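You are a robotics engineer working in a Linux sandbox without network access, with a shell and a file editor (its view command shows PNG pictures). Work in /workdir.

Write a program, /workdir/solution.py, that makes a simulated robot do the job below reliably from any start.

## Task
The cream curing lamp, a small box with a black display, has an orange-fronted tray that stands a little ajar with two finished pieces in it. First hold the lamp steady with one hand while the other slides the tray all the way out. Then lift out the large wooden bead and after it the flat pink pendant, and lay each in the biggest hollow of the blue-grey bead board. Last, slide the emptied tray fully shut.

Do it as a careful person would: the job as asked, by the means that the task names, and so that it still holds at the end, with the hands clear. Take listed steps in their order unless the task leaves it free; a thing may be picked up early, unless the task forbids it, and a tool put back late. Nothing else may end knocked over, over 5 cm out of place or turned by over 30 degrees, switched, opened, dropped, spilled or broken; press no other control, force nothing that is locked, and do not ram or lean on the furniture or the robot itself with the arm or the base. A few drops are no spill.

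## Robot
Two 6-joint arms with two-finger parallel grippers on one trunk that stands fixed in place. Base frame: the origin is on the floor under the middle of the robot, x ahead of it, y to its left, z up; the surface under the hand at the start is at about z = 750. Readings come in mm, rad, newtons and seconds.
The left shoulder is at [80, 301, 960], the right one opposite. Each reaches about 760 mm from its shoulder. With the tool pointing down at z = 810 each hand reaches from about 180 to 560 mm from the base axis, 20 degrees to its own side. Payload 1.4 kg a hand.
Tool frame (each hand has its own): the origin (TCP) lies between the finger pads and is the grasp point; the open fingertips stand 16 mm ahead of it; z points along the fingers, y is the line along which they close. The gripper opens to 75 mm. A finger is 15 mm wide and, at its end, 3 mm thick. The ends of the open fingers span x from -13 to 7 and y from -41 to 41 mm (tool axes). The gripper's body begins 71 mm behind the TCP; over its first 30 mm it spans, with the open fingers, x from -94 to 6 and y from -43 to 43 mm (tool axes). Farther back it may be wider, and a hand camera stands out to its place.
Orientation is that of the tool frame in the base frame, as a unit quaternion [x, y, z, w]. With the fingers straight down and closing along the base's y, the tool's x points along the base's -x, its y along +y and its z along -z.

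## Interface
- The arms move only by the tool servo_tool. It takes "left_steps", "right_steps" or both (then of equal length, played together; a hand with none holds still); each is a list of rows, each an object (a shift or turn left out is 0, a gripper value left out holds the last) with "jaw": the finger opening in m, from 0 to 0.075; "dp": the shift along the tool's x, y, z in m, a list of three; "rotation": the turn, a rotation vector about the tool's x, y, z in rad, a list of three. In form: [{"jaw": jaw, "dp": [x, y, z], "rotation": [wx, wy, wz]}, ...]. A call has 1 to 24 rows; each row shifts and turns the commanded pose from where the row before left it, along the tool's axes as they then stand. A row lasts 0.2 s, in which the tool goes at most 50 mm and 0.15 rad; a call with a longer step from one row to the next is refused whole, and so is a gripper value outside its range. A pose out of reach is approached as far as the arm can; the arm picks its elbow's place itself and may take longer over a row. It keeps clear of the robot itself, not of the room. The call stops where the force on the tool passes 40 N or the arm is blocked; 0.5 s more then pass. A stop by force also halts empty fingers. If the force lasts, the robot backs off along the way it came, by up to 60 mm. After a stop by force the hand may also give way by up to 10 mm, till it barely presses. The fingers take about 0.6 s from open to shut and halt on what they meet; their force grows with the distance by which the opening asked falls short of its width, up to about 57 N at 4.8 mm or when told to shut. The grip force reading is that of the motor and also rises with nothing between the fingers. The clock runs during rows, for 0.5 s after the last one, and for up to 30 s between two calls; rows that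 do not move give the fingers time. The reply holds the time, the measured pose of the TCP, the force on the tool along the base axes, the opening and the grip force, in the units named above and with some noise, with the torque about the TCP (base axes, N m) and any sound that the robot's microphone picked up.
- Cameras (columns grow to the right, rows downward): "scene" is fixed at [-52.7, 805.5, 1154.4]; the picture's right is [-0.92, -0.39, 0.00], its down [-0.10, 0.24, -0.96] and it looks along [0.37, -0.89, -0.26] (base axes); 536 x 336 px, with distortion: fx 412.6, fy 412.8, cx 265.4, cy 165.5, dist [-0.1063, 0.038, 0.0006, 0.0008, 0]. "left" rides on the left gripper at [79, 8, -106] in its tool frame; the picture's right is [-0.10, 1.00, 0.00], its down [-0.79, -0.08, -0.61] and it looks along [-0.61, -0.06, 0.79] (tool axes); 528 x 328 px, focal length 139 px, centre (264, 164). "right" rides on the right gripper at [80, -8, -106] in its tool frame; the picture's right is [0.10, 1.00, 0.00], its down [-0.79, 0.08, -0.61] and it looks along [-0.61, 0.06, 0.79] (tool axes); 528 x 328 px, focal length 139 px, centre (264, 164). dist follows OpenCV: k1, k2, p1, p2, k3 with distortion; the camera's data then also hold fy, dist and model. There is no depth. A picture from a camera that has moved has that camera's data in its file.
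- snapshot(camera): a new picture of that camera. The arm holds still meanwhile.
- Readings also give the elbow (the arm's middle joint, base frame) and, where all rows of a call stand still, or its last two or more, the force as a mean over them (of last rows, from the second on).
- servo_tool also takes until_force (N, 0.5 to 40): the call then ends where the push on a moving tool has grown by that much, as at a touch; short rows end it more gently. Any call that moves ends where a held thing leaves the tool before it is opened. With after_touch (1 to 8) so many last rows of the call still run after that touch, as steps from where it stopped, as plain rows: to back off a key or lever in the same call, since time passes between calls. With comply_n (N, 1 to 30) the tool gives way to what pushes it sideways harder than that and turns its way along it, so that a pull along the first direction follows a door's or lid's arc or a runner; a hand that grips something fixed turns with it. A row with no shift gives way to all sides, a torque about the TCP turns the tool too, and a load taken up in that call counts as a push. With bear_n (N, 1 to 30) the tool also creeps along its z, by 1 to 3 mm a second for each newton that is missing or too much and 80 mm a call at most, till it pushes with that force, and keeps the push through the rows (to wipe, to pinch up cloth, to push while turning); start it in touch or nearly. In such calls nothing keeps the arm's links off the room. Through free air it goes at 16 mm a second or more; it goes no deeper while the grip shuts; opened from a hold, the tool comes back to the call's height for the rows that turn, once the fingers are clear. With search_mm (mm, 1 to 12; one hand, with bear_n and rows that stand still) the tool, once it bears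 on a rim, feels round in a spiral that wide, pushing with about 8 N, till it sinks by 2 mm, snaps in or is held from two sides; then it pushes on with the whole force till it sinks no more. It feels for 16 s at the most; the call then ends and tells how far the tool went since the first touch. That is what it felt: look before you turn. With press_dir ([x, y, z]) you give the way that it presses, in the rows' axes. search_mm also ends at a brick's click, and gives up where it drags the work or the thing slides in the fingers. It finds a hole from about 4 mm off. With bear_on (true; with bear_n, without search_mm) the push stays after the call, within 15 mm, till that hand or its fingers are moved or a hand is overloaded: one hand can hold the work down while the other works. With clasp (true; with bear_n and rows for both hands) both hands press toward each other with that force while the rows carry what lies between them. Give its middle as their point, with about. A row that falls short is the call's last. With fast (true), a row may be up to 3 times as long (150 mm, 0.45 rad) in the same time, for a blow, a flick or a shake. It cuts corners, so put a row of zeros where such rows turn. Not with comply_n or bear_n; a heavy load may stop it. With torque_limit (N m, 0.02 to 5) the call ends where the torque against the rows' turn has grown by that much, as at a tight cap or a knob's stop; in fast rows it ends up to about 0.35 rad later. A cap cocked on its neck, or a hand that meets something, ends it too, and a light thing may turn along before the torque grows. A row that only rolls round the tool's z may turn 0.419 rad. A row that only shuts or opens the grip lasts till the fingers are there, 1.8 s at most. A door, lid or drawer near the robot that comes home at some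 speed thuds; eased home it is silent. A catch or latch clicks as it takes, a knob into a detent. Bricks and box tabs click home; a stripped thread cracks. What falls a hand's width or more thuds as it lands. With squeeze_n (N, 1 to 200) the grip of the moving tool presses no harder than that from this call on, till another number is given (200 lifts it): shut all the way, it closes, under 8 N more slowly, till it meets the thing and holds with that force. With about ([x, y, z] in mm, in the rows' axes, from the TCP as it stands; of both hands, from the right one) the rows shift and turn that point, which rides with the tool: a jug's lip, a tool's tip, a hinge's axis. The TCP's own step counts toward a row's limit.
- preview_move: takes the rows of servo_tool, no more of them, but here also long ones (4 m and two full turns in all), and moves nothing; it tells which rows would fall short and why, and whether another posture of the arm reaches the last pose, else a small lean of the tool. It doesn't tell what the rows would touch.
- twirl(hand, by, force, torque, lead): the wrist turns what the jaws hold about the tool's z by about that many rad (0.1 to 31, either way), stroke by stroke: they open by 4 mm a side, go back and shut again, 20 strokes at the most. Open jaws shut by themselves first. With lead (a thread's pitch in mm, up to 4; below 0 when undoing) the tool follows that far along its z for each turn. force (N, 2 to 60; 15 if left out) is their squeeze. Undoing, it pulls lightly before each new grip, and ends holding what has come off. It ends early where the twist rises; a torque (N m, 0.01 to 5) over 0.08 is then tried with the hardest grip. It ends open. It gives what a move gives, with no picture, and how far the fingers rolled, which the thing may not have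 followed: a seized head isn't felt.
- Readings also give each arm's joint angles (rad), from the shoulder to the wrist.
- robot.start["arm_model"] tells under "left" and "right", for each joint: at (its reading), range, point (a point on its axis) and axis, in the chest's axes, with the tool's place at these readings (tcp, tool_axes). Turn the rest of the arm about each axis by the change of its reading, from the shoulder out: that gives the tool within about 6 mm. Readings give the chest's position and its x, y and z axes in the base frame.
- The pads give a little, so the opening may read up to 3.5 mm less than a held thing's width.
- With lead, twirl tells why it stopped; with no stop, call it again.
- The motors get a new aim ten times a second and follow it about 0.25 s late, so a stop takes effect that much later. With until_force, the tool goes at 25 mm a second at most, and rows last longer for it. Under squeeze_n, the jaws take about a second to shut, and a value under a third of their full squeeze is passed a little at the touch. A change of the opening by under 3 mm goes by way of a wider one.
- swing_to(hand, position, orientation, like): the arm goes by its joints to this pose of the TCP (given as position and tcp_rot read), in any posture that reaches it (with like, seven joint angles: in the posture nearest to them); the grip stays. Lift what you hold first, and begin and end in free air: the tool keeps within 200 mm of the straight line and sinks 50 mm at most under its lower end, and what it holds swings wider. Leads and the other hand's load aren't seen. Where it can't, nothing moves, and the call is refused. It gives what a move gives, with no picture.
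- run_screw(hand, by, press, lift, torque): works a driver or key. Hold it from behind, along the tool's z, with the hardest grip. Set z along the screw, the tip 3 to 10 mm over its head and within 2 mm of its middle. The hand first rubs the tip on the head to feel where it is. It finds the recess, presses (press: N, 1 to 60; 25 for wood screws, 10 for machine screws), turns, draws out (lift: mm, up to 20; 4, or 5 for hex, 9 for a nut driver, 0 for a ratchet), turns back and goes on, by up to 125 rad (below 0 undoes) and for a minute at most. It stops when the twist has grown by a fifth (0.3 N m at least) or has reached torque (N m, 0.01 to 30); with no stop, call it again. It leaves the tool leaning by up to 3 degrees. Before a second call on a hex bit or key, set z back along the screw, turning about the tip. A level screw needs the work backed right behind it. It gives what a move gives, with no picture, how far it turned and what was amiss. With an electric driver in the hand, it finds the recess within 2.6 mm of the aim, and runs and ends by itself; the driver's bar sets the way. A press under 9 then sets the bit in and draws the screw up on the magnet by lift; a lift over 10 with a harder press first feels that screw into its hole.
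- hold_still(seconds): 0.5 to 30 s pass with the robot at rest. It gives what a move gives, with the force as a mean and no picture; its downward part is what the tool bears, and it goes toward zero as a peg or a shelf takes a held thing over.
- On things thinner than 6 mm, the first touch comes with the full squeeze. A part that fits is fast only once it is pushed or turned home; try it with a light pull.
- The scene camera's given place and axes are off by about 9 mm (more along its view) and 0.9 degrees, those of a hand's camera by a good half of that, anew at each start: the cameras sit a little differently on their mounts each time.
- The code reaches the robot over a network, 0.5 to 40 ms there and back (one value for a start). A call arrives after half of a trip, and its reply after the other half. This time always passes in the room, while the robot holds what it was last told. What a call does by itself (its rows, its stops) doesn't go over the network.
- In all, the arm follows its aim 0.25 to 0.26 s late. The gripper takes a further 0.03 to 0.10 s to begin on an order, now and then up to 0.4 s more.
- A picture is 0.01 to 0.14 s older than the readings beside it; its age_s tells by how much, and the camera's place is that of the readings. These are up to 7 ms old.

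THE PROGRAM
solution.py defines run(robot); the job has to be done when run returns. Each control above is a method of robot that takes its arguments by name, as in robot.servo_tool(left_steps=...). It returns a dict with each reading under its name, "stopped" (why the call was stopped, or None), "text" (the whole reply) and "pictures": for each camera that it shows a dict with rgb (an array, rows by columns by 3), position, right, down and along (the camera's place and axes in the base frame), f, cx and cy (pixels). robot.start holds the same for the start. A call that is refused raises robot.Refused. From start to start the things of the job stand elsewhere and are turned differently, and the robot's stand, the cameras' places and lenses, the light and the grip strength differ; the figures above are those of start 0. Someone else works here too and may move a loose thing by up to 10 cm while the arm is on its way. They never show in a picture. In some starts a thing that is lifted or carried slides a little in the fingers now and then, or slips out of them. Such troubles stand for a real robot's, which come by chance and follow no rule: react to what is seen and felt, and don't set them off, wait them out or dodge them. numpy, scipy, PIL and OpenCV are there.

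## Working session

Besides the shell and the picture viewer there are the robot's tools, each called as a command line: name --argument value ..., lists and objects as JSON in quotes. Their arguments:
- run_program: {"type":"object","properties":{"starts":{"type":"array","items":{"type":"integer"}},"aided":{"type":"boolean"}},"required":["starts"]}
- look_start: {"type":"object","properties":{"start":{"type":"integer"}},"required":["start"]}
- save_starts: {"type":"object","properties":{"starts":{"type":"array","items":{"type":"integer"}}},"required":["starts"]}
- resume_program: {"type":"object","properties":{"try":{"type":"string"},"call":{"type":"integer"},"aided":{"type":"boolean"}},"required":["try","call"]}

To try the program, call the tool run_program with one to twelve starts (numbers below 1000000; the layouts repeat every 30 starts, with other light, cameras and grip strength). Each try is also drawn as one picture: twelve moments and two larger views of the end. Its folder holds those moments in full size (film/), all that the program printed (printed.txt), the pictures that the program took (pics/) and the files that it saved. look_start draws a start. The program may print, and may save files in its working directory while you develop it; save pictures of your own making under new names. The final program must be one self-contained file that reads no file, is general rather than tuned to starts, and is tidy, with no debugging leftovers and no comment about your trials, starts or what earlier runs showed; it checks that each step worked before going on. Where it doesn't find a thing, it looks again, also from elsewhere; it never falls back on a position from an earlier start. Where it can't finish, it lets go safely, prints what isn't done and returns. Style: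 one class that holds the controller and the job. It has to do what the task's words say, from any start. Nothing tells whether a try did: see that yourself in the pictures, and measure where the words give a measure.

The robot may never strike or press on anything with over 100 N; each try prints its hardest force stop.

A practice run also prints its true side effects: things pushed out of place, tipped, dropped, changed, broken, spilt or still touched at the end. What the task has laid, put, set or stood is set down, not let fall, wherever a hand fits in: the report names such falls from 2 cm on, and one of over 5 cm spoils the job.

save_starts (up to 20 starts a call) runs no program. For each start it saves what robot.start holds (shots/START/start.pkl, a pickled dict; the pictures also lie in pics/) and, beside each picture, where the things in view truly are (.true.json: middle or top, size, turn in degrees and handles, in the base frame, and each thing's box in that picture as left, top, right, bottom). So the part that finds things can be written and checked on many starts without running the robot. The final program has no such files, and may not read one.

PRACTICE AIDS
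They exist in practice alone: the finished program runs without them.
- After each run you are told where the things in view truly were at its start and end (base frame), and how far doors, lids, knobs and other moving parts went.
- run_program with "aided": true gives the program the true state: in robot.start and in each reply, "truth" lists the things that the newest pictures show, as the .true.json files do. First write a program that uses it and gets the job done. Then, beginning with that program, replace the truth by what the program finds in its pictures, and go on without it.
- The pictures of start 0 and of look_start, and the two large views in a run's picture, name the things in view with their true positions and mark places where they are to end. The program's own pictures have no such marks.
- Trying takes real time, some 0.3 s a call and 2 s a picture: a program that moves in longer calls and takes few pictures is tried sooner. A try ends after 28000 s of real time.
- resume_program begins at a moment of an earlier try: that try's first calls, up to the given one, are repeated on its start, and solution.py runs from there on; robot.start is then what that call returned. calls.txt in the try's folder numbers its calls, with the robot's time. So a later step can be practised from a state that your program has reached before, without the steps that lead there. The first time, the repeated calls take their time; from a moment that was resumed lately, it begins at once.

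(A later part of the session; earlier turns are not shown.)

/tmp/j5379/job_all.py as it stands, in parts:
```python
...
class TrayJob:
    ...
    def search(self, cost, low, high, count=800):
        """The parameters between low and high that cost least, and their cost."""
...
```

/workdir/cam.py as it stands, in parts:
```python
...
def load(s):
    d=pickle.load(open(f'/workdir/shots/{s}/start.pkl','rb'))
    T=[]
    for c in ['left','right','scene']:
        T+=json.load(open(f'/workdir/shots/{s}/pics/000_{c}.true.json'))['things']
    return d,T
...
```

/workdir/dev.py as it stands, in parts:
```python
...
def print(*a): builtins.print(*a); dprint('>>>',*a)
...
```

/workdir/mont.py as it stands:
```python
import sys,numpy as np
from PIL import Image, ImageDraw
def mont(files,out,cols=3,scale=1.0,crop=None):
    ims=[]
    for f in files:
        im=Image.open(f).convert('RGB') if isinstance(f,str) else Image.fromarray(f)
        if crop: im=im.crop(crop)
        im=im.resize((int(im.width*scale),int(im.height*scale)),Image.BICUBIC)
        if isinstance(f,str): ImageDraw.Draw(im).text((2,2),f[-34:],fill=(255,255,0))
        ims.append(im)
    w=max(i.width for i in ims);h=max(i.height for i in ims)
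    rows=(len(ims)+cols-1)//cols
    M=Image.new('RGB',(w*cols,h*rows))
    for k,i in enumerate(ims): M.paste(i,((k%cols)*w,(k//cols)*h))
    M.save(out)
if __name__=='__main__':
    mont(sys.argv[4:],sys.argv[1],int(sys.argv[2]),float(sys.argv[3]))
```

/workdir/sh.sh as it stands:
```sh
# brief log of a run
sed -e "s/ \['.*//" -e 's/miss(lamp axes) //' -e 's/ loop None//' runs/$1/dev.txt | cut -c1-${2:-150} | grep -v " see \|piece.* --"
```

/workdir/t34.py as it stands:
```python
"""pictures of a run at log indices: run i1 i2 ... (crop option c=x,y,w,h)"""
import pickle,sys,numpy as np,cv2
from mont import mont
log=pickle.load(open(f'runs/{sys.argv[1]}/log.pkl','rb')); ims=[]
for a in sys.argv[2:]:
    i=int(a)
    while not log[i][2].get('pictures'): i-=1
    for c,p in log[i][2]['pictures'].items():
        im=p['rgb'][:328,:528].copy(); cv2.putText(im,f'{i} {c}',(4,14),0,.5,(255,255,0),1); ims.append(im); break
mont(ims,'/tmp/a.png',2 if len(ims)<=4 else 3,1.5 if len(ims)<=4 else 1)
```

View /workdir/runs/020_start13/film.png

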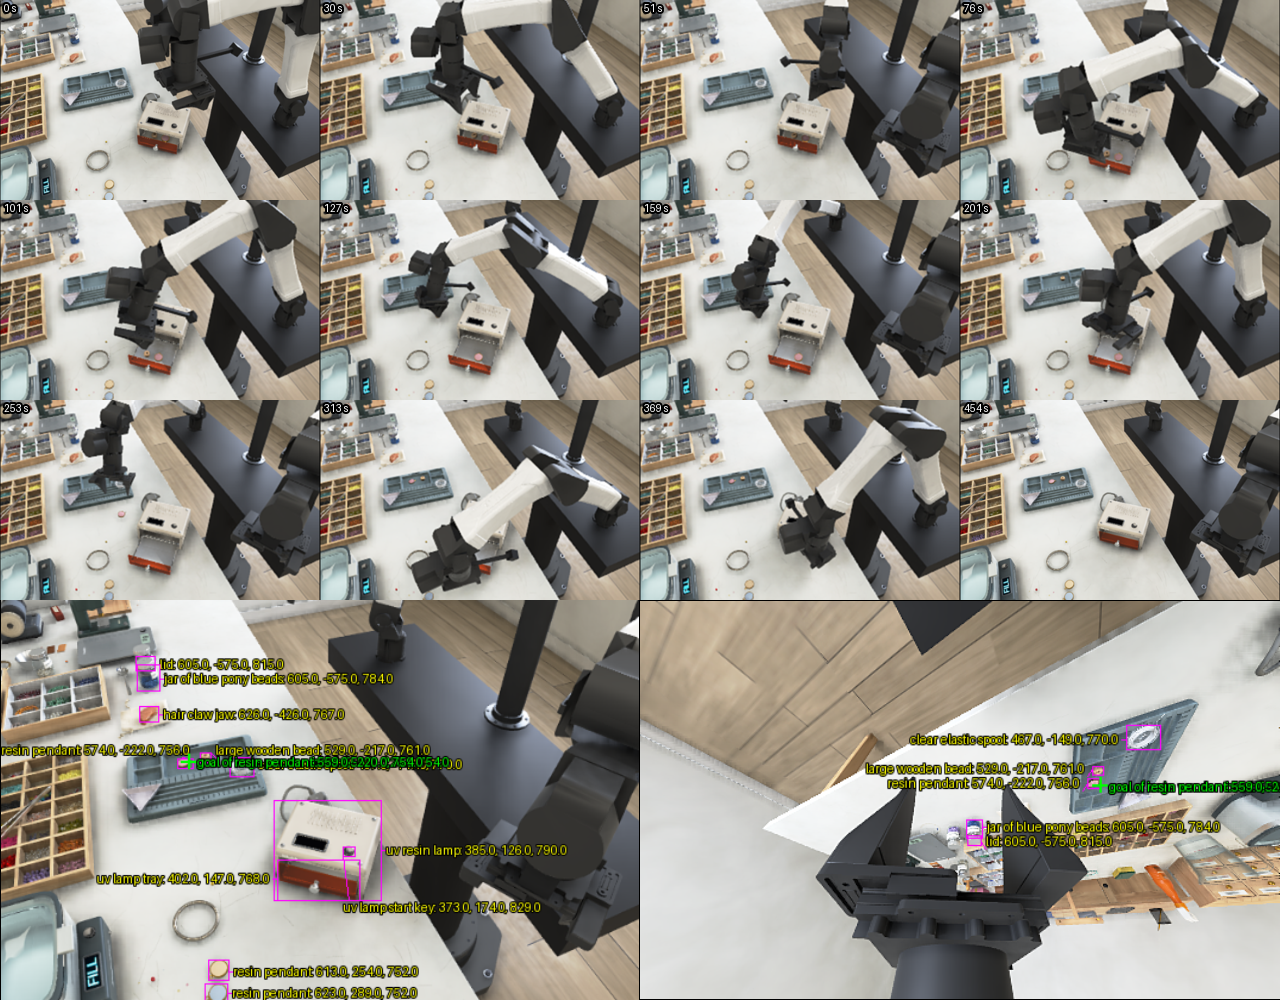

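```bash
cd /workdir && cat > t39.py <<'EOF'
"""crops round the plug: run idx ..."""
import pickle,sys,numpy as np,cv2
from mont import mont
ims=[]
for spec in sys.argv[1:]:
    run,idx=spec.split(':')
    log=pickle.load(open(f'runs/{run}/log.pkl','rb'))
    for a in idx.split(','):
        i=int(a)
        r=log[i][2]
        T={t['name']:t for t in r.get('truth',[]) or []}
        for c,p in r['pictures'].items():
            t=T.get('uv resin lamp cord') or T.get('uv resin lamp plug')
            P=np.array(t['centre'])-np.array(p['position'])
            x,y,z=P@np.array(p['right']),P@np.array(p['down']),P@np.array(p['along'])
            u,v=p['cx']+p['f']*x/z,p['cy']+p['f']*y/z
            h=int(p['f']*110/z)
            if not(0<u<528 and 0<v<328 and z>0): continue
            im=cv2.getRectSubPix(p['rgb'],(2*h,2*h),(u,v)); im=cv2.resize(im,(400,400),interpolation=cv2.INTER_CUBIC)
            cv2.putText(im,f'{run[-7:]} {i} {c}',(4,14),0,.5,(255,0,0),1); ims.append(im)
mont(ims,'/tmp/a.png',4,1)
EOF
python3 - <<'EOF'
import pickle
for s in (13,14,21,22):
    log=pickle.load(open(f'/workdir/runs/020_start{s}/log.pkl','rb'))
    print(s,[(i,list(r['pictures'])[0][0]) for i,(n,k,r) in enumerate(log) if r.get('pictures') and any(t['name']=='uv resin lamp plug' for t in r.get('truth',[]))])
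log=pickle.load(open(f'/workdir/runs/020_start13/log.pkl','rb'))
for t in log[0][2]['truth']:
    if 'lamp' in t['name']: print(t)
EOF
```

```text
13 [(0, 's'), (12, 'r'), (15, 'r'), (20, 'l'), (23, 'l'), (29, 'r'), (36, 'l'), (39, 'l'), (56, 'l'), (59, 'l'), (66, 'l'), (69, 'l'), (73, 'l'), (88, 'l'), (104, 'l'), (112, 'r'), (115, 'r'), (128, 'r'), (131, 'r'), (144, 'r'), (152, 'l'), (158, 'l'), (161, 'l'), (165, 'l'), (183, 'l'), (199, 'l'), (207, 'r'), (210, 'r'), (229, 'r'), (232, 'r'), (245, 'r'), (253, 'l'), (256, 'l'), (270, 'l'), (273, 'l'), (285, 'l'), (289, 'l'), (302, 'l'), (305, 'l'), (318, 'l'), (321, 'l'), (333, 'l'), (336, 'l')]
14 [(14, 'r'), (18, 'l'), (21, 'l'), (24, 'l'), (32, 'r'), (35, 'r'), (53, 'l'), (56, 'l'), (64, 'r'), (68, 'r'), (94, 'l'), (126, 'r'), (133, 'r'), (137, 'r'), (199, 'r'), (212, 'l'), (215, 'l'), (218, 'l'), (234, 'l')]
21 [(0, 's'), (14, 'r'), (19, 'l'), (22, 'l'), (25, 'l'), (33, 'r'), (36, 'r'), (52, 'r'), (55, 'r'), (58, 'r'), (64, 'r'), (68, 'r'), (105, 'r'), (111, 'r'), (115, 'r'), (134, 'r'), (140, 'r'), (143, 'r'), (147, 'r'), (166, 'r'), (172, 'r'), (175, 'r'), (179, 'r'), (199, 'r'), (205, 'r'), (209, 'r'), (228, 'r'), (234, 'r'), (238, 'r'), (258, 'r'), (264, 'r'), (268, 'r'), (290, 'r'), (296, 'r'), (300, 'r'), (319, 'r'), (325, 'r'), (328, 'r'), (332, 'r'), (352, 'r'), (358, 'r'), (362, 'r'), (381, 'r'), (387, 'r'), (390, 'r'), (394, 'r'), (413, 'r'), (419, 'r'), (422, 'r'), (426, 'r'), (445, 'r'), (452, 'r'), (456, 'r'), (460, 'r')]
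22 [(0, 's'), (11, 'r'), (14, 'r'), (18, 'l'), (21, 'l'), (26, 'r'), (33, 'l'), (36, 'l'), (53, 'l'), (56, 'l'), (64, 'r'), (68, 'r'), (104, 'r'), (110, 'r'), (114, 'r'), (151, 'r'), (173, 'l'), (176, 'l'), (192, 'l'), (195, 'l'), (211, 'l'), (214, 'l'), (230, 'l'), (233, 'l'), (249, 'l'), (252, 'l')]
{'name': 'uv resin lamp', 'centre': [386.0, 127.0, 790.0], 'size': [152.0, 121.0, 80.0], 'yaw': 141.0, 'tilt': 0, 'foot_top_z': [750.0, 829.0]}
{'name': 'uv lamp tray', 'centre': [412.0, 160.0, 768.0], 'handles': [[448.0, 204.0, 784.0]], 'moves': 'slides', 'axis': [0.62, 0.78, 0.0], 'now': 20.0, 'shut_open': [0.0, 95.0]}
{'name': 'uv lamp start key', 'centre': [373.0, 175.0, 829.0], 'handles': [[373.0, 175.0, 831.0]], 'moves': 'slides', 'axis': [0.0, 0.0, -1.0], 'now': -0.0, 'shut_open': [0.0, 2.0]}
{'name': 'uv resin lamp plug', 'centre': [385.0, -9.0, 771.0], 'size': [36.0, 40.0, 43.0], 'yaw': -90.0, 'tilt': 1, 'foot_top_z': [750.0, 793.0]}
{'name': 'uv resin lamp cord', 'centre': [398.0, 9.0, 772.0], 'corners': [[407.0, 46.0, 765.0], [372.0, 61.0, 768.0], [356.0, -13.0, 786.0], [406.0, -25.0, 780.0]], 'top_z': 791.0}
```

```bash
cd /workdir && python3 t39.py 020_start13:15,29,245,270 020_start14:32,35,64,94 020_start21:14,105,134,445 020_start22:14,26,104,110
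```

```text
(no output)
```

View /tmp/a.png

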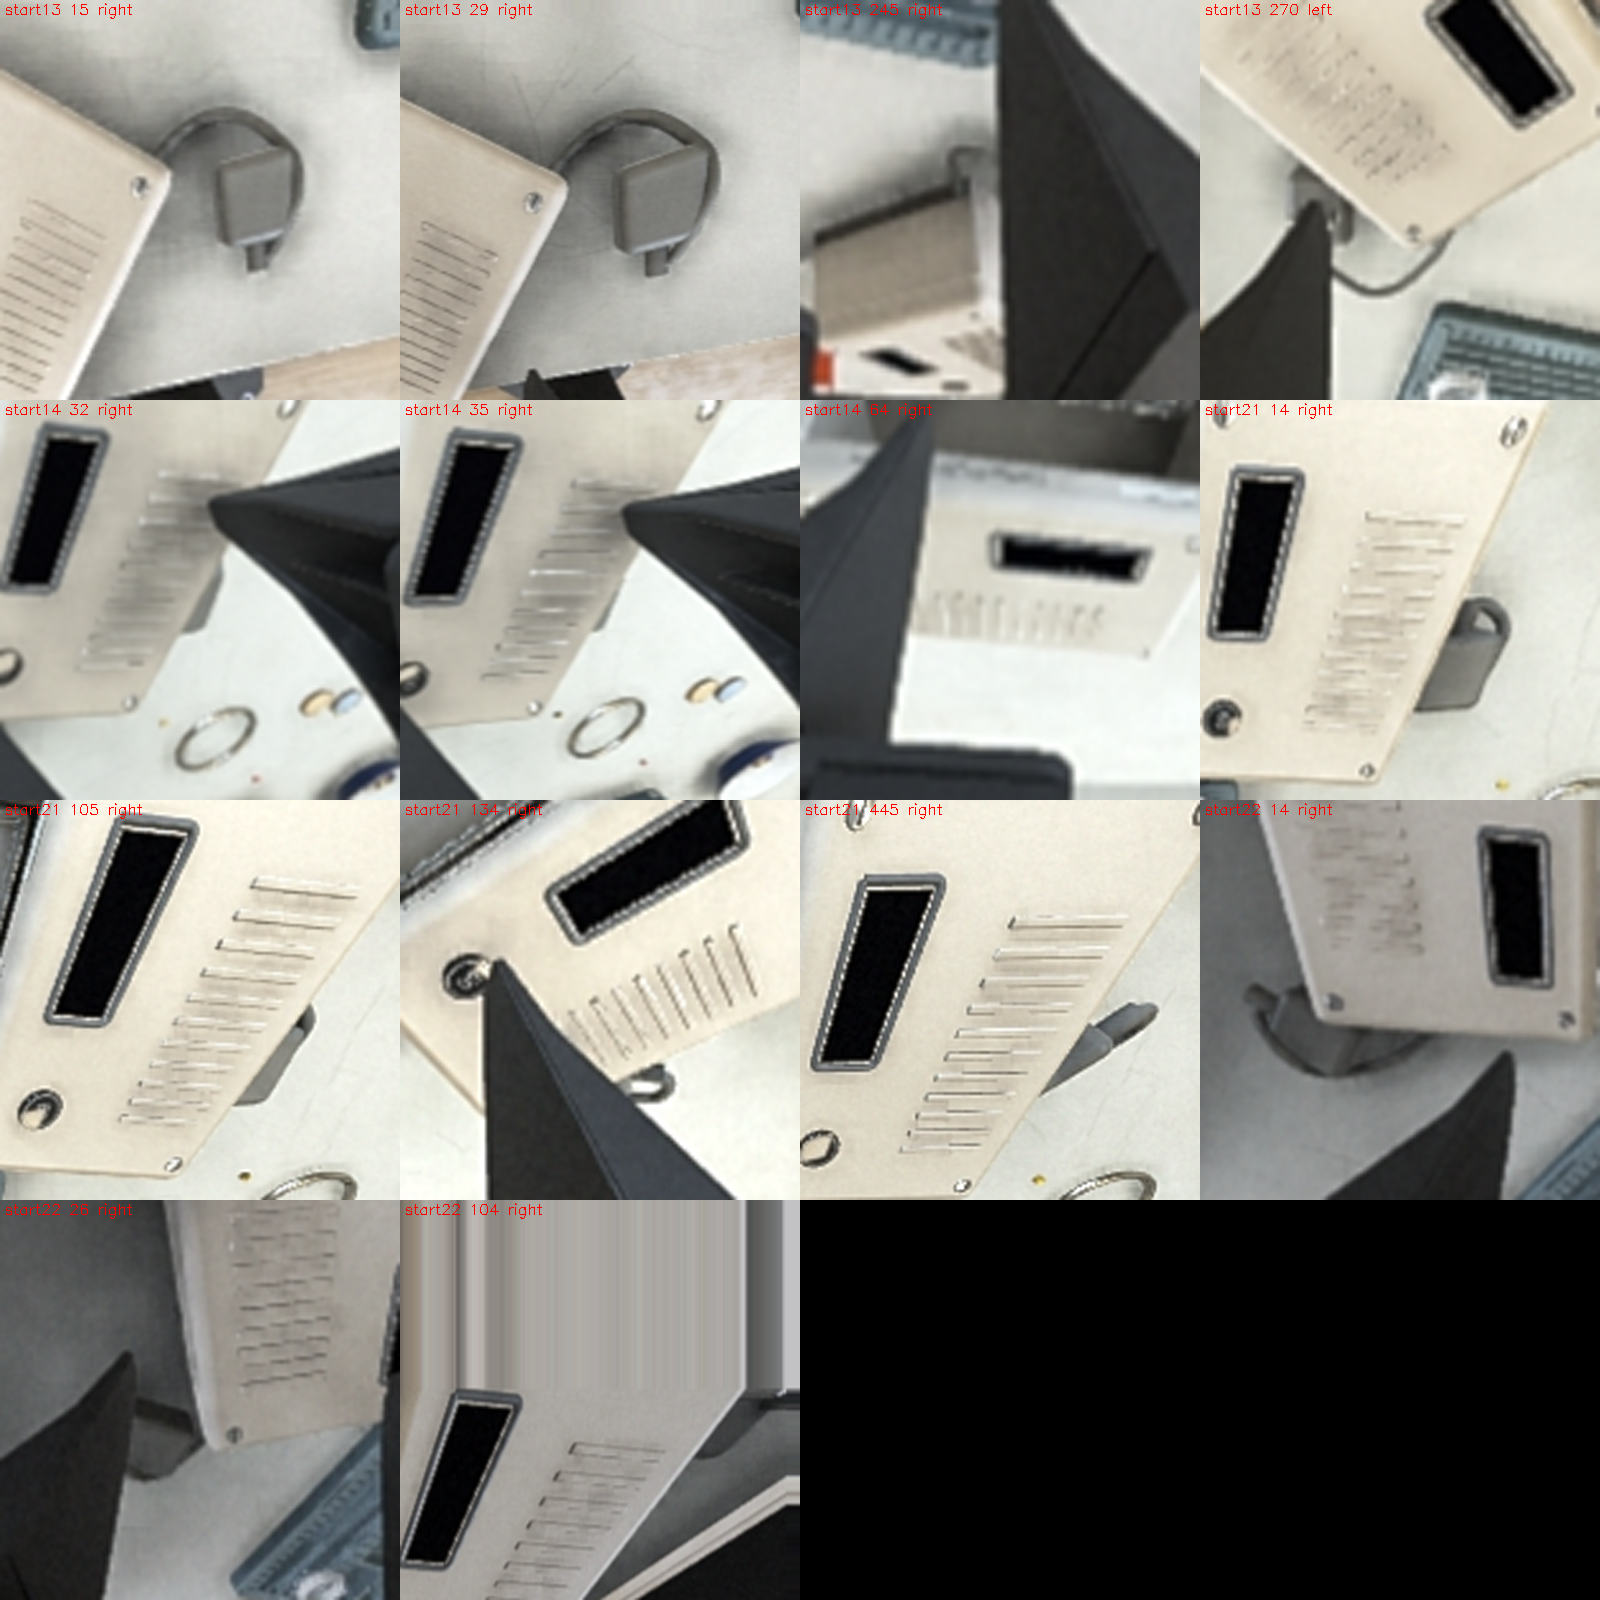

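```bash
cd /workdir && cat > t40.py <<'EOF'
import pickle,glob,json,numpy as np,re,os
np.set_printoptions(suppress=True,precision=0,linewidth=220)
D={}
def add(s,T):
    d=D.setdefault(s%30,{})
    for t in T:
        if t['name'] in('uv resin lamp','uv resin lamp plug','uv resin lamp cord'): d.setdefault(t['name'],t)
for f in sorted(glob.glob('shots/*/pics/*.true.json')):
    s=int(f.split('/')[1]); j=json.load(open(f)); add(s,j if isinstance(j,list) else j.get('things',j.get('truth',[])))
for f in sorted(glob.glob('runs/0[12]*/log.pkl')):
    s=int(re.search(r'start(\d+)',f).group(1))
    if len(D.get(s%30,{}))==3: continue
    for n,k,r in pickle.load(open(f,'rb'))[:30]: add(s,r.get('truth',[]) or [])
for s in sorted(D):
    d=D[s]; L=d.get('uv resin lamp')
    if not L: print(s,'no lamp'); continue
    a=np.radians(L['yaw']); R=np.array([[np.cos(a),-np.sin(a),0],[np.sin(a),np.cos(a),0],[0,0,1]]); o=np.array([*L['centre'][:2],750])
    P=d.get('uv resin lamp plug'); C=d.get('uv resin lamp cord')
    print(s,'lamp',o[:2],L['yaw'],'plug',P and ((np.array(P['centre'])-o)@R,(P['yaw']-L['yaw']+180)%360-180,P.get('tilt')),'cord',C and ' '.join(str(x) for x in (np.array(C['corners'])-o)@R))
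EOF
python3 t40.py | sed 's/array//'
```

```text
0 lamp [414. 198.] -105.0 plug (([-134.,   41.,   21.]), 11.0, 8) cord [-30.  61.  18.] [-151.   14.   14.] [-137.   -5.   23.] [-30.  61.  18.]
1 lamp [409. 104.] 88.0 plug (([-100.,   46.,   21.]), -178.0, 3) cord [-101.   76.   31.] [-30.  61.  18.] [-45. 119.  33.] [-102.  117.   35.]
2 lamp [336.  67.] -148.0 plug (([-10., 127.,  21.]), 69.0, 18) cord [-47.  75.   8.] [-30.  61.  18.] [ 19. 118.  44.] [-20. 156.  26.]
3 lamp [364. 181.] -177.0 plug (([-100.,   52.,   30.]), 82.0, 14) cord [-111.   79.   14.] [-79.  44.  21.] [-30.  62.  18.] [-92. 105.   8.]
4 lamp [346. -50.] -147.0 plug (([-142.,  133.,   21.]), 11.0, 2) cord [-136.  103.   32.] [-127.   76.   31.] [-30.  61.  18.] [-57. 112.  20.]
5 lamp [391. -95.] 119.0 plug (([ -60., -138.,   23.]), 127.0, 15) cord [ -35. -120.   31.] [ -29. -116.   30.] [-30.  61.  18.] [-36.  60.  14.]
6 lamp [383. 171.] -4.0 plug (([ 46., 153.,  21.]), -86.0, 0) cord [ 17. 151.  33.] [-32. 148.  31.] [-78.  91.   5.] [-29.  61.  18.]
7 lamp [556. 127.] -127.0 plug (([-37., 130.,  21.]), -15.0, 1) cord [-59. 121.  16.] [-65.  91.  29.] [-29.  61.  18.] [-21. 132.   4.]
8 lamp [358. 205.] 9.0 plug (([99., 99., 21.]), -100.0, 1) cord [ 69. 104.  32.] [ 49. 109.  27.] [-37.  63.  22.] [-27.  59.   5.]
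9 lamp [294. 137.] -5.0 plug (([124., 191.,  21.]), -86.0, 13) cord [ 93. 189.  25.] [ 93. 189.  25.] [-37.  67.  11.] [-29.  61.  18.]
10 lamp [416. -58.] -123.0 plug (([-83., 175.,  21.]), -12.0, 1) cord [-89. 146.  32.] [-102.  111.   43.] [-30.  61.  18.] [-30.  61.  18.]
11 lamp [300. 155.] -13.0 plug (([111., 144.,  21.]), -77.0, 0) cord [ 81. 137.  32.] [ 81. 137.  32.] [-53.  85.   7.] [-36.  61.  14.]
12 lamp [586.  96.] -151.0 plug (([-220.,   84.,   21.]), 18.0, 4) cord [-211.   55.   30.] [-204.   44.   28.] [-30.  62.  18.] [-30.  62.  18.]
13 lamp [386. 127.] 141.0 plug (([-85., 106.,  21.]), 129.0, 1) cord [-67.  50.  15.] [-31.  60.  18.] [-65. 128.  36.] [-111.  106.   30.]
14 lamp [535. 115.] -59.0 plug (([28., 97., 21.]), -79.0, 2) cord [52. 98. 18.] [ 39. 118.  29.] [-36.  67.  10.] [-35.  62.  14.]
15 lamp [288.  51.] 173.0 plug (([-100.,   45.,   28.]), 84.0, 17) cord [-111.   76.   15.] [-92.  35.  16.] [-30.  62.  18.] [-82.  98.   8.]
16 lamp [569. 121.] -87.0 plug (([  6., 251.,  21.]), -48.0, 1) cord [-16. 231.  32.] [-16. 231.  32.] [-47.  68.   8.] [-30.  62.  18.]
17 lamp [300.  28.] 134.0 plug (([-89., 100.,  21.]), 136.0, 4) cord [-41.  64.  10.] [-30.  61.  18.] [-35. 151.  41.] [-68. 123.  31.]
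18 lamp [570.  94.] -77.0 plug (([  8., 183.,  21.]), -58.0, 0) cord [-18. 167.  33.] [-69. 143.  30.] [-85.  81.   4.] [-29.  61.  18.]
19 lamp [534. 114.] -89.0 plug (([-10., 215.,  21.]), -47.0, 1) cord [-32. 195.  32.] [-80. 158.  28.] [-53.  69.   6.] [-30.  61.  18.]
20 lamp [330. -59.] 159.0 plug (([-18., 128.,  21.]), 76.0, 12) cord [-49.  74.   8.] [-31.  61.  18.] [ 15. 126.  47.] [-30. 156.  27.]
21 lamp [392. -23.] -11.0 plug (([26., 98., 21.]), -81.0, 3) cord [ 46. 100.  16.] [ 38. 119.  29.] [-35.  66.  10.] [-36.  61.  14.]
22 lamp [277. -31.] 123.0 plug (([-96.,  87.,  21.]), 148.0, 1) cord [-72.  34.   9.] [-30.  61.  18.] [-86. 112.  38.] [-121.   84.   33.]
23 lamp [273. -35.] 118.0 plug (([-64., 123.,  21.]), 108.0, 1) cord [-98.  91.   5.] [-31.  62.  18.] [-36. 137.  35.] [-96. 125.  24.]
24 lamp [312. 141.] -179.0 plug (([-100.,   52.,   29.]), 81.0, 14) cord [-111.   71.   13.] [-79.  42.  20.] [-30.  61.  18.] [-92. 104.   7.]
25 lamp [520. 123.] -118.0 plug (([ 21., 110.,  21.]), -15.0, 4) cord [41. 90. 27.] [-40.  73.   9.] [-36.  61.  14.] [40. 88. 33.]
26 lamp [323. 236.] -3.0 plug (([112.,  90.,  21.]), -87.0, 0) cord [82. 88. 32.] [82. 88. 32.] [-53.  93.   6.] [-48.  64.   7.]
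27 lamp [322. -11.] 153.0 plug (([-21., 131.,  21.]), 73.0, 1) cord [-58.  90.   4.] [-29.  61.  18.] [  8. 128.  37.] [-29. 155.  34.]
28 lamp [551.  69.] -111.0 plug None cord None
29 lamp [345. 155.] 10.0 plug (([ 11., 111.,  21.]), -110.0, 3) cord [-30.  61.  18.] [ 16. 133.  16.] [-27. 142.  32.] [-39.  65.  10.]
```

```bash
cd /workdir && sh sh.sh 020_start14 140 | head -42; echo; sh sh.sh 020_start21 140 | head -60
```

```text
[22 t25] plan 1.5 right [14.5  9.3  0.  -0.1  0.2 -0.1] [-33.6  37.3  94.9] 0.3
[28 t37] hold left [-1.3  1.8 -0.2] F [4.6 5.  7.1] slant 19.2 w 0.0
[38 t48] hook right [1.3 0.6 0.1] F [-0.2 -0.1  1.5] slant 12.3 w 40.0
[40 t51] under way right [ 0.4 -3.8  0.2] F [ 0.1  5.2 -1.8] slant 10.8 w 40.0
[43 t56] leaned right [ 0.1  2.6 -0.9] F [ 1.2  4.6 -1.6] slant 7.7 w 40.0
[58 t80] piece left pendant tray [  15.4 -116.6   14. ] loop 90.0 err [ 1.8 10.3 -0.9] 1
[59 t80] piece left bead tray [ -21.7 -119.    14. ] err [ 2.7 11.2 -6. ] 1
[60 t80] carry right 4.0 2.9 0.3 []
[65 t93] piece right bead tray [ -22.8 -111.6   14. ] err [ 8.4 16.2 -6. ] 1
[69 t95] piece right bead tray [ -20.8 -113.1   14. ] err [ 8.3 13.7 -6. ] 1
[75 t102] lower right [-1.5  1.1 -1. ] F [-0.6  1.8  0.7] slant 17.2 w 35.0
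[77 t103] pick right [ 0.6  1.5 -1.5] F [-2.3 10.1 -0. ] slant 17.2 w 35.0
[79 t105] gripped right [-1.7  1.3 -0.4] F [-0.3  0.2  1.2] slant 17.2 w 17.8
[83 t110] bend right 2.5 0.0 [ 0.  -0.1 -0.1 -0.   0.   0. ]
>>> Trouble: the board is not to be seen where it was.
[107 t145] lower right [ 0.7 -0.2 -4.3] F [ 0.1 -0.1  1.8] slant 28.6 w 17.8
[109 t146] lower right [-0.9  0.8 -3.1] F [-1.4 -1.4  2. ] slant 28.6 w 17.8
[111 t147] lower right [ 1.2 -0.9 -2.6] F [ -3.5 -10.5   3.2] slant 28.6 w 17.8
[113 t148] lay right [ 1.3 -0.6 -2. ] F [ 0.4 -0.8 -1. ] slant 28.6 w 17.8
[123 t160] piece right bead big hollow [30.1 44.3  4. ] err [14.7 19.4 -6.9] 1
[129 t162] piece right pendant tray [  15.5 -114.2   14. ] loop 90.0 err [ 2.3 12.7 -0.7] 1
[130 t162] carry right 2.7 0.9 0.4 []
[134 t169] piece right pendant tray [  15.  -114.5   14. ] loop 90.0 err [ 2.2 12.8 -1.1] 1
[142 t176] lower right [-0.2 -0.1 -0.9] F [-0.1 -0.5  2.8] slant 22.9 w 43.2
[144 t177] pick right [-0.4  0.3 -1. ] F [ 0.1 -1.1  0.5] slant 22.9 w 43.2
[146 t179] gripped right [ 1.2  0.1 -1. ] F [-0.1 -4.1  0.5] slant 22.9 w 25.5
>>> Trouble: the board is not to be seen where it was.
[161 t200] piece left bead big hollow [31.6 48.   4. ] err [17.5 16.9 -6.7] 1
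[175 t213] piece right bead board top [ 2.1 74.  12. ] err [55.2 26.2  1.1] 2
[180 t219] lower right [-0.2 -1.7 -3.3] F [-1.2 -5.5  1.3] slant 34.4 w 25.5
[182 t220] lower right [-0.4 -1.2 -4.1] F [ 2.9  5.5 -0.4] slant 34.4 w 25.5
[184 t221] lower right [-0.4 -2.2 -2.7] F [-1.7 -5.4  1. ] slant 34.4 w 25.5
[186 t222] lay right [-0.4 -2.3 -3.1] F [-1.8 -5.9  0.4] slant 34.4 w 25.5
[191 t228] bend right 3.7 0.0 [ 0.  -0.1 -0.1  0.   0.   0. ]
[201 t234] piece right bead big hollow [30.8 43.9  4. ] err [13.9 19.  -6.6] 1
[202 t234] piece right pendant big hollow [-21.2  49.    4. ] loop 270.0 err [11.1 18.4 -2. ] 1
[207 t236] piece right bead big hollow [30.5 44.4  4. ] err [14.6 18.2 -6.7] 1
[208 t236] piece right pendant big hollow [-24.2  46.8   4. ] loop 350.0 err [11.2 21.2 -2.1] 1
[216 t250] shut plan 0.5 left [20.  38.2 -0.2 -0.1  0.3 -0.1  0.1]
[216 t250] shut plan 0.6 right [25.  38.8 -0.1  0.1  0.3  0.2  0.1]
[222 t260] front left [ 1.3 -0.9  0.7] F [-1.8 -0.9  1. ] slant 23.1 w 0.0
[226 t268] leaned left [ 1.3 -3.9  1. ] F [ 0.8 -1.8  0.6] slant 16.5 w 0.0

[23 t26] plan 0.4 right [-3.4  7.4  0.   0.   0.  -0.1] [ 1.9 45.9 94.7] 0.2
[30 t36] hold left [0.5 0.2 3.9] F [-0.2  1.4  6. ] slant 9.6 w 0.0
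[39 t44] hook right [-1.7 -1.  -1. ] F [0.3 0.8 1.1] slant 2.3 w 40.0
[41 t47] under way right [-2.  -3.1  1.2] F [ 2.8  3.4 -1. ] slant 1.4 w 40.0
[44 t52] leaned right [-1.2  3.5 -0.6] F [ 3.   3.1 -0.8] slant 1.7 w 40.0
[60 t71] piece right pendant tray [  13.5 -115.4   14. ] loop 90.0 err [-20.9  -3.7  -0.1] 1
[61 t71] piece right bead tray [-22.  -87.9  14. ] err [-21.6  -1.   -4.8] 1
[62 t71] carry right 1.2 0.8 0.5 []
[65 t76] piece right bead tray [-19.5 -87.3  14. ] err [-18.4  -1.9  -5.1] 1
[69 t78] piece right bead tray [-19.6 -89.3  14. ] err [-19.   -3.8  -5.1] 1
[73 t82] lower right [-0.1  0.7 -2.3] F [-0.6 -0.2  2.2] slant 28.6 w 35.1
[75 t83] pick right [-0.1  0.8 -2.8] F [ 0.1 -0.9  0. ] slant 28.6 w 35.1
[77 t85] gripped right [-0.9  1.  -3. ] F [-3.8 -1.2  0.5] slant 28.6 w 18.1
[91 t101] lower right [ 1.5 -0.3 -3.8] F [-1.7 -0.1  2.2] slant 28.6 w 18.1
[93 t102] lay right [ 1.7 -0.5 -4.8] F [-4.4 -1.8  0.8] slant 28.6 w 18.1
[102 t107] piece right bead big hollow [18.6 46.5  4. ] err [-17.4  -1.7  -7.1] 1
[107 t110] piece right bead big hollow [19.7 47.3  4. ] err [-16.5  -1.9  -7.1] 1
[108 t110] piece right pendant tray [  14.6 -113.8   14. ] loop 90.0 err [-20.1  -2.3   0.2] 1
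[109 t110] carry right 1.8 1.0 0.4 []
[112 t115] piece right pendant tray [  16.6 -115.4   14. ] loop 90.0 err [-17.7  -1.3  -9.3] 1
[116 t117] piece right pendant tray [  17.3 -108.4   14. ] loop 320.0 err [-15.8   5.4  -8.8] 1
[120 t122] lower right [ 0.5 -0.5 -4.4] F [-2.5 -1.9  5.8] slant 22.9 w 43.7
[122 t123] lower right [-0.6  0.3 -2.9] F [-3.7 -2.5  5.2] slant 22.9 w 43.7
[124 t124] lower right [ 0.  -0.7 -2.3] F [-1.5 -1.2  6.2] slant 22.9 w 43.7
[126 t125] pick right [-0.8 -1.2 -3.6] F [-1.  -0.1  2.9] slant 22.9 w 43.7
[128 t128] gripped right [-2.8 -3.1 -5. ] F [-1.3 -0.4  2.4] slant 22.9 w 0.0
>>> Trouble: the fingers missed the pendant.
[136 t137] piece right bead big hollow [11.8 43.8  4. ] err [-19.7   6.   -7.2] 1
[137 t137] piece right pendant tray [  -0.9 -135.    14. ] loop 350.0 err [-19.4   4.4  -6.6] 1
[141 t140] relay [290. 160.   0.] 72.99225 8.7 2.3
[141 t140] relay [340. 170.   0.] 68.922485 8.5 2.0
[141 t140] relay [260. 110.   0.] 45.0 11.4 4.2
[141 t140] relay [250.  40.   0.] 35.0 14.4 10.5
[141 t140] relay [340. 120.   0.] 38.445744 10.1 3.6
[141 t140] carry right 9.9 8.5 0.5 []
[144 t145] piece right pendant tray [   2.2 -134.2   14. ] loop 350.0 err [-21.9   1.4  -2.8] 1
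[148 t147] piece right pendant tray [   0.8 -134.8   14. ] loop 220.0 err [-23.4   1.1  -2.8] 1
[152 t153] lower right [ 0.   0.8 -9.7] F [-5.1 -1.2 15.7] slant 28.6 w 43.3
[154 t155] lower right [ -0.4   0.8 -10. ] F [-4.7 -0.1 15.1] slant 28.6 w 43.3
[156 t158] lower right [-0.5  1.6 -9.6] F [-5.4  1.2 15. ] slant 28.6 w 42.9
[158 t158] pick right [ -0.5   1.2 -11.5] F [-1.1  2.3  4.7] slant 28.6 w 42.9
[160 t162] gripped right [ -0.4  -0.4 -13. ] F [-3.4 -1.3  6.2] slant 28.6 w 5.2
>>> Trouble: the fingers missed the pendant.
[168 t170] piece right bead big hollow [21.5 46.7  4. ] err [-16.6  -3.4  -7.2] 1
[169 t170] piece right pendant tray [   3.2 -131.1   14. ] loop 350.0 err [-21.7   0.4  -1.7] 1
[173 t175] relay [350. 120.   0.] 44.961246 11.3 4.2
[173 t175] relay [370. 170.   0.] 54.976738 9.1 3.1
[173 t175] relay [560.  40.   0.] 61.976738 9.6 5.7
[173 t175] relay [520.  90.   0.] 60.414738 8.8 inf
[173 t175] relay [460. 170.   0.] 48.94574 9.1 6.9
[173 t175] carry right 8.4 7.8 0.4 []
[176 t179] piece right pendant tray [   1.8 -130.8   14. ] loop 350.0 err [-22.    0.   -0.5] 1
[180 t181] piece right pendant tray [  -0.6 -129.1   14. ] loop 210.0 err [-24.1   2.1  -0.5] 1
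[185 t188] lower right [-0.   1.5 -8.8] F [-2.9 -1.2 12.7] slant 22.9 w 43.3
[187 t190] lower right [-0.7  2.9 -8.4] F [-3.7 -0.8 11.8] slant 22.9 w 43.3
[189 t192] lower right [-0.4  2.1 -8.8] F [-3.6 -1.  13.7] slant 22.9 w 43.3
[191 t193] pick right [ -0.7   3.  -10.1] F [-3.9 -2.1  0.7] slant 22.9 w 42.9
[193 t196] gripped right [  0.4   2.8 -10.7] F [-1.7 -2.6  4.1] slant 22.9 w 5.9
>>> Trouble: the fingers missed the pendant.
[201 t205] piece right bead big hollow [21.4 44.8  4. ] err [-18.9  -3.4  -7.2] 1
```

```bash
cd /workdir && cat t17.py; python3 - <<'EOF'
import pickle
log=pickle.load(open('runs/020_start21/log.pkl','rb')); last=None
for i,(n,k,r) in enumerate(log):
    if r.get('pictures'):
        o=[(t['centre'],t.get('yaw'),t.get('tilt'),t.get('size')) for t in r.get('truth',[]) if t['name']=='resin pendant' and t['centre'][1]<100]+[(t['now']) for t in r.get('truth',[]) if t['name']=='uv lamp tray']
        if o!=last: print(i,r.get('time_s'),o)
        last=o
EOF
```

```text
from offline import *
ims=[]
for run,idx in [(a.split(':')[0],[int(x) for x in a.split(':')[1].split(',')]) for a in sys.argv[1:]]:
    for J,i,n,k,r,v in entries(run):
        if i-1 in idx:
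            c=project(v.picture,local(J.eye(v),k['near'])); x,y=int(np.clip(c[0]-66,0,396)),int(np.clip(c[1]-50,0,228))
            a=v.picture['rgb'].copy(); a[v.free<.5]//=2
            b=np.repeat(np.clip((v.channels[k['name']]+.1)*420,0,255).astype(np.uint8)[...,None],3,2)
            ims+=[a[y:y+100,x:x+132].copy(),b[y:y+100,x:x+132].copy()]
        if i>max(idx)+1: break
mont(ims,'/tmp/a.png',4,3)
0 0.0 [([399.0, -61.0, 766.0], -10.0, 0, [27.0, 33.0, 4.0]), 20.0]
52 None [([385.0, -135.0, 766.0], -10.0, 0, [27.0, 33.0, 4.0]), 95.0]
134 None [([370.0, -155.0, 766.0], -108.0, 0, [27.0, 33.0, 4.0]), 91.8]
166 None [([372.0, -151.0, 766.0], -109.0, 0, [27.0, 33.0, 4.0]), 87.1]
199 None [([373.0, -147.0, 766.0], -108.0, 0, [27.0, 33.0, 4.0]), 82.5]
228 None [([375.0, -142.0, 766.0], -109.0, 0, [27.0, 33.0, 4.0]), 77.4]
258 None [([376.0, -138.0, 766.0], -108.0, 0, [27.0, 33.0, 4.0]), 73.7]
290 None [([377.0, -135.0, 766.0], -109.0, 0, [27.0, 33.0, 4.0]), 70.5]
319 None [([378.0, -131.0, 766.0], -107.0, 0, [27.0, 33.0, 4.0]), 66.9]
352 None [([378.0, -129.0, 766.0], -108.0, 0, [27.0, 33.0, 4.0]), 64.9]
381 None [([379.0, -129.0, 766.0], -108.0, 0, [27.0, 33.0, 4.0]), 64.2]
413 None [([380.0, -128.0, 766.0], -108.0, 0, [27.0, 33.0, 4.0]), 64.2]
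445 None [([380.0, -129.0, 766.0], -108.0, 0, [27.0, 33.0, 4.0]), 65.6]
```

```bash
cd /workdir && grep -n " see \|piece" runs/020_start21/dev.txt | cut -c1-170 | sed -n 1,60p; python3 t34.py 020_start21 105 111 115 143
```

```text
1:[0 t0] see scene lamp OK 0.69/61/0.89/d0 trav 20.1 20.0
2:[1 t0] see right lamp OK 0.90/79/0.93/d10 trav 20.4 20.0
3:[2 t0] see left lamp -- 0.23/5/0.00/d1 trav None 20.0
4:[3 t0] see scene board OK 0.47/50/0.06/d0 0.92/97/0.58/d0
5:[4 t0] see right board OK 0.79/42/0.40/d1
6:[5 t0] see left board -- 0.68/19/0.00/d7
7:[11 t11] see right board OK 0.67/59/0.50/d7 0.85/74/0.51/d13
8:[14 t14] see right lamp OK 0.96/84/0.90/d18 trav 20.1 20.0
9:[19 t24] see left lamp OK 0.09/8/-0.21/d3 0.96/84/0.92/d8 trav 20.9 20.0
10:[22 t26] see left lamp OK 0.95/84/0.81/d5 trav 21.6 20.0
12:[25 t31] see left lamp OK 0.94/83/0.88/d10 trav 19.9 20.0
14:[33 t40] see right lamp OK 0.95/69/0.00/d2 trav 20.1 20.0
15:[36 t42] see right lamp OK 0.97/66/0.00/d5 trav 20.0 20.0
19:[52 t64] see right lamp OK 0.97/85/0.69/d1 trav 94.9 95.0
20:[55 t68] see right lamp OK 0.71/63/0.80/d7 trav 96.0 95.0
21:[58 t71] see right lamp OK 0.94/61/0.90/d7 trav 95.7 95.0
22:[59 t71] see right board OK 0.92/73/0.55/d12
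23:[60 t71] piece right pendant tray [  13.5 -115.4   14. ] loop 90.0 err [-20.9  -3.7  -0.1] 1 ['0.35 -0.06 1.05 1.00 0.01 0.25 0.02', '0.30 -0.05 0.93 0.72 0.17 0.39 0.
24:[61 t71] piece right bead tray [-22.  -87.9  14. ] loop None err [-21.6  -1.   -4.8] 1 ['0.42 -0.10 1.15 1.00 0.00 0.19 0.44', '0.24 -0.08 0.88 0.56 0.00 0.42 0.14', '
26:[64 t76] see right lamp OK 0.75/51/0.00/d11 trav 95.6 95.0
27:[65 t76] piece right bead tray [-19.5 -87.3  14. ] loop None err [-18.4  -1.9  -5.1] 1 ['0.35 0.04 1.20 1.00 0.00 0.17 0.28']
28:[68 t78] see right lamp -- 0.49/17/0.00/d4g trav None 95.0
29:[69 t78] piece right bead tray [-19.6 -89.3  14. ] loop None err [-19.   -3.8  -5.1] 1 ['0.29 0.05 1.16 0.91 0.00 0.15 0.22']
33:[82 t93] see right board OK 0.85/69/0.62/d13
34:[85 t95] see right board OK 0.73/60/0.58/d4
35:[86 t95] piece right pendant -- []
38:[99 t107] see right lamp -- 0.00/0/0.00/d0 trav None 95.0
39:[100 t107] see right board OK 0.82/67/0.69/d16
40:[101 t107] piece right pendant -- []
41:[102 t107] piece right bead big hollow [18.6 46.5  4. ] loop None err [-17.4  -1.7  -7.1] 1 ['0.41 -0.10 1.13 1.00 0.00 0.18 0.28', '0.12 0.11 1.40 0.16 0.00 0.05 0.04
42:[105 t110] see right lamp OK 0.93/76/0.81/d7 trav 94.9 95.0
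43:[106 t110] see right board OK 0.82/53/0.58/d8
44:[107 t110] piece right bead big hollow [19.7 47.3  4. ] loop None err [-16.5  -1.9  -7.1] 1 ['0.34 -0.10 1.10 1.00 0.00 0.16 0.10', '0.13 0.15 1.66 0.28 0.00 0.05 0.04
45:[108 t110] piece right pendant tray [  14.6 -113.8   14. ] loop 90.0 err [-20.1  -2.3   0.2] 1 ['0.34 -0.03 1.09 1.00 0.00 0.26 0.01', '0.24 -0.02 0.86 0.72 0.16 0.40 
47:[111 t115] see right lamp OK 0.84/46/0.00/d98 0.84/46/0.00/d98 trav None 95.0
48:[112 t115] piece right pendant tray [  16.6 -115.4   14. ] loop 90.0 err [-17.7  -1.3  -9.3] 1 ['0.30 -0.00 1.00 1.00 0.01 0.23 0.02']
49:[115 t117] see right lamp -- 0.75/20/0.00/d11g trav None 95.0
50:[116 t117] piece right pendant tray [  17.3 -108.4   14. ] loop 320.0 err [-15.8   5.4  -8.8] 1 ['0.34 0.00 0.75 0.84 0.17 0.27 0.05']
57:[134 t137] see right lamp OK 0.97/75/0.95/d49 0.97/75/0.95/d49 trav 91.9 91.8
58:[135 t137] see right board -- 0.55/41/0.20/d60
59:[136 t137] piece right bead big hollow [11.8 43.8  4. ] loop None err [-19.7   6.   -7.2] 1 ['0.29 -0.10 1.09 1.00 0.00 0.13 0.11', '0.23 0.20 1.25 0.19 0.00 0.09 0.07
60:[137 t137] piece right pendant tray [  -0.9 -135.    14. ] loop 350.0 err [-19.4   4.4  -6.6] 1 ['0.34 -0.03 1.04 1.00 0.00 0.25 0.04', '0.20 -0.04 0.73 0.75 0.19 0.44
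61:[140 t140] see right lamp OK 0.96/84/0.95/d7 trav None 91.8
68:[143 t145] see right lamp OK 0.88/72/0.89/d6 trav 91.1 91.8
69:[144 t145] piece right pendant tray [   2.2 -134.2   14. ] loop 350.0 err [-21.9   1.4  -2.8] 1 ['0.34 -0.01 1.03 1.00 0.01 0.27 0.04']
70:[147 t147] see right lamp -- 0.62/49/0.66/d8g trav None 91.8
71:[148 t147] piece right pendant tray [   0.8 -134.8   14. ] loop 220.0 err [-23.4   1.1  -2.8] 1 ['0.32 -0.04 1.02 1.00 0.01 0.25 0.05', '0.18 -0.03 0.95 0.56 0.04 0.25
78:[166 t170] see right lamp -- 0.96/23/0.00/d45 trav None 87.1
79:[167 t170] see right board OK 0.80/56/0.50/d3
80:[168 t170] piece right bead big hollow [21.5 46.7  4. ] loop None err [-16.6  -3.4  -7.2] 1 ['0.32 -0.10 1.10 1.00 0.00 0.14 0.10', '0.26 0.23 1.35 0.00 0.00 0.11 0.04
81:[169 t170] piece right pendant tray [   3.2 -131.1   14. ] loop 350.0 err [-21.7   0.4  -1.7] 1 ['0.35 -0.03 1.05 1.00 0.00 0.27 0.03', '0.24 -0.03 0.80 0.81 0.21 0.34
82:[172 t175] see right lamp OK 0.96/82/0.95/d12 trav 87.4 87.1
89:[175 t179] see right lamp OK 0.89/74/0.91/d4 trav 86.8 87.1
90:[176 t179] piece right pendant tray [   1.8 -130.8   14. ] loop 350.0 err [-22.    0.   -0.5] 1 ['0.35 0.00 1.04 1.00 0.01 0.28 0.04']
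91:[179 t181] see right lamp -- 0.73/59/0.59/d10g trav None 87.1
92:[180 t181] piece right pendant tray [  -0.6 -129.1   14. ] loop 210.0 err [-24.1   2.1  -0.5] 1 ['0.33 -0.02 1.01 1.00 0.00 0.27 0.05', '0.17 0.00 0.84 0.59 0.10 0.32 
99:[199 t205] see right lamp OK 0.95/81/0.81/d7 trav 82.3 82.5
100:[200 t205] see right board OK 0.92/45/0.63/d5
101:[201 t205] piece right bead big hollow [21.4 44.8  4. ] loop None err [-18.9  -3.4  -7.2] 1 ['0.29 -0.10 1.08 1.00 0.00 0.12 0.14', '0.25 0.24 1.27 0.00 0.00 0.10 0.0
102:[202 t205] piece right pendant tray [  -0.1 -126.5   14. ] loop 350.0 err [-23.3  -0.7   0.3] 1 ['0.34 -0.02 1.05 1.00 0.01 0.27 0.05', '0.21 -0.03 0.67 0.62 0.13 0.3
```

View /tmp/a.png

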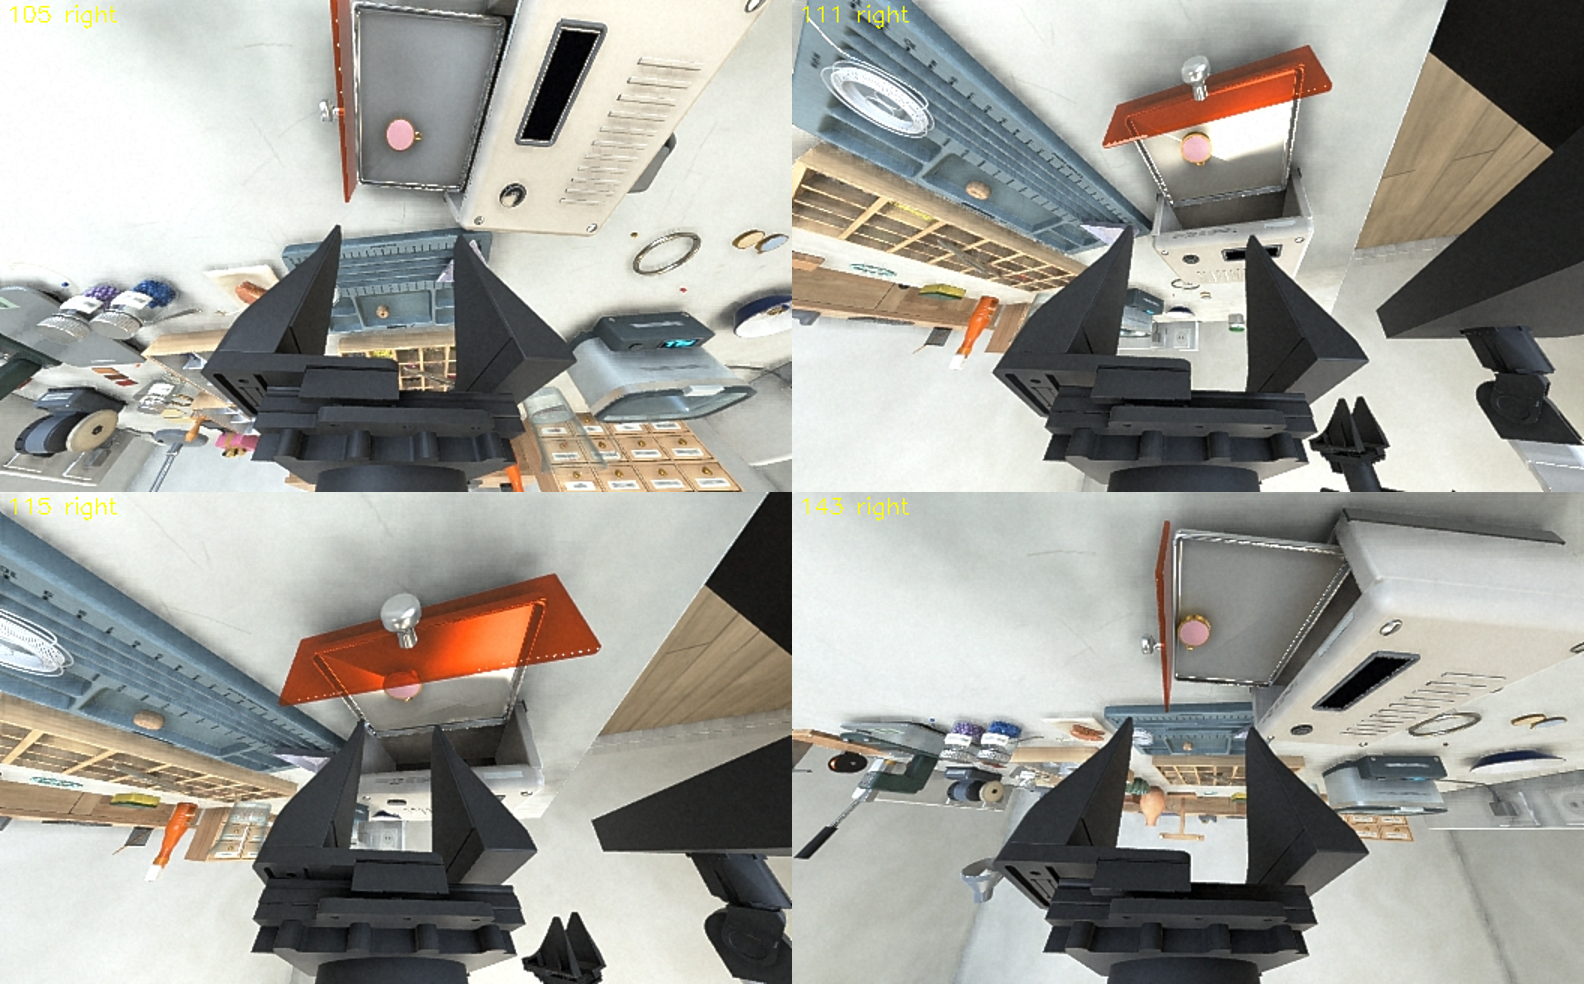

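```bash
cd /workdir && sed -n 1,75p runs/020_start14/calls.txt | cut -c1-110 | awk 'NR>36'; cat > solution.py <<'EOF'
def run(robot):
    for _ in range(3):
        robot.hold_still(seconds=20)
EOF
```

```text
37 80.3 s servo_tool
38 80.3 s snapshot
39 86.3 s servo_tool
40 87.6 s servo_tool
41 93.0 s servo_tool
42 93.0 s snapshot
43 94.9 s servo_tool
44 94.9 s snapshot
45 96.7 s servo_tool
46 97.6 s servo_tool
47 98.3 s servo_tool
48 99.7 s servo_tool
49 102.4 s servo_tool
50 103.1 s servo_tool
51 105.0 s servo_tool
52 106.8 s servo_tool
53 108.9 s servo_tool
54 110.2 s servo_tool
55 113.7 s servo_tool
56 113.8 s snapshot
57 114.3 s snapshot
58 114.8 s snapshot
59 117.3 s hold_still
60 122.0 s servo_tool
61 127.1 s servo_tool
62 127.1 s snapshot
63 132.6 s servo_tool
64 137.3 s servo_tool
65 137.3 s snapshot
66 139.6 s servo_tool
67 139.6 s snapshot
68 141.0 s servo_tool
69 142.4 s servo_tool
70 144.7 s servo_tool
71 146.0 s servo_tool
72 147.1 s servo_tool
73 147.9 s servo_tool
74 148.8 s servo_tool
75 150.1 s servo_tool
```

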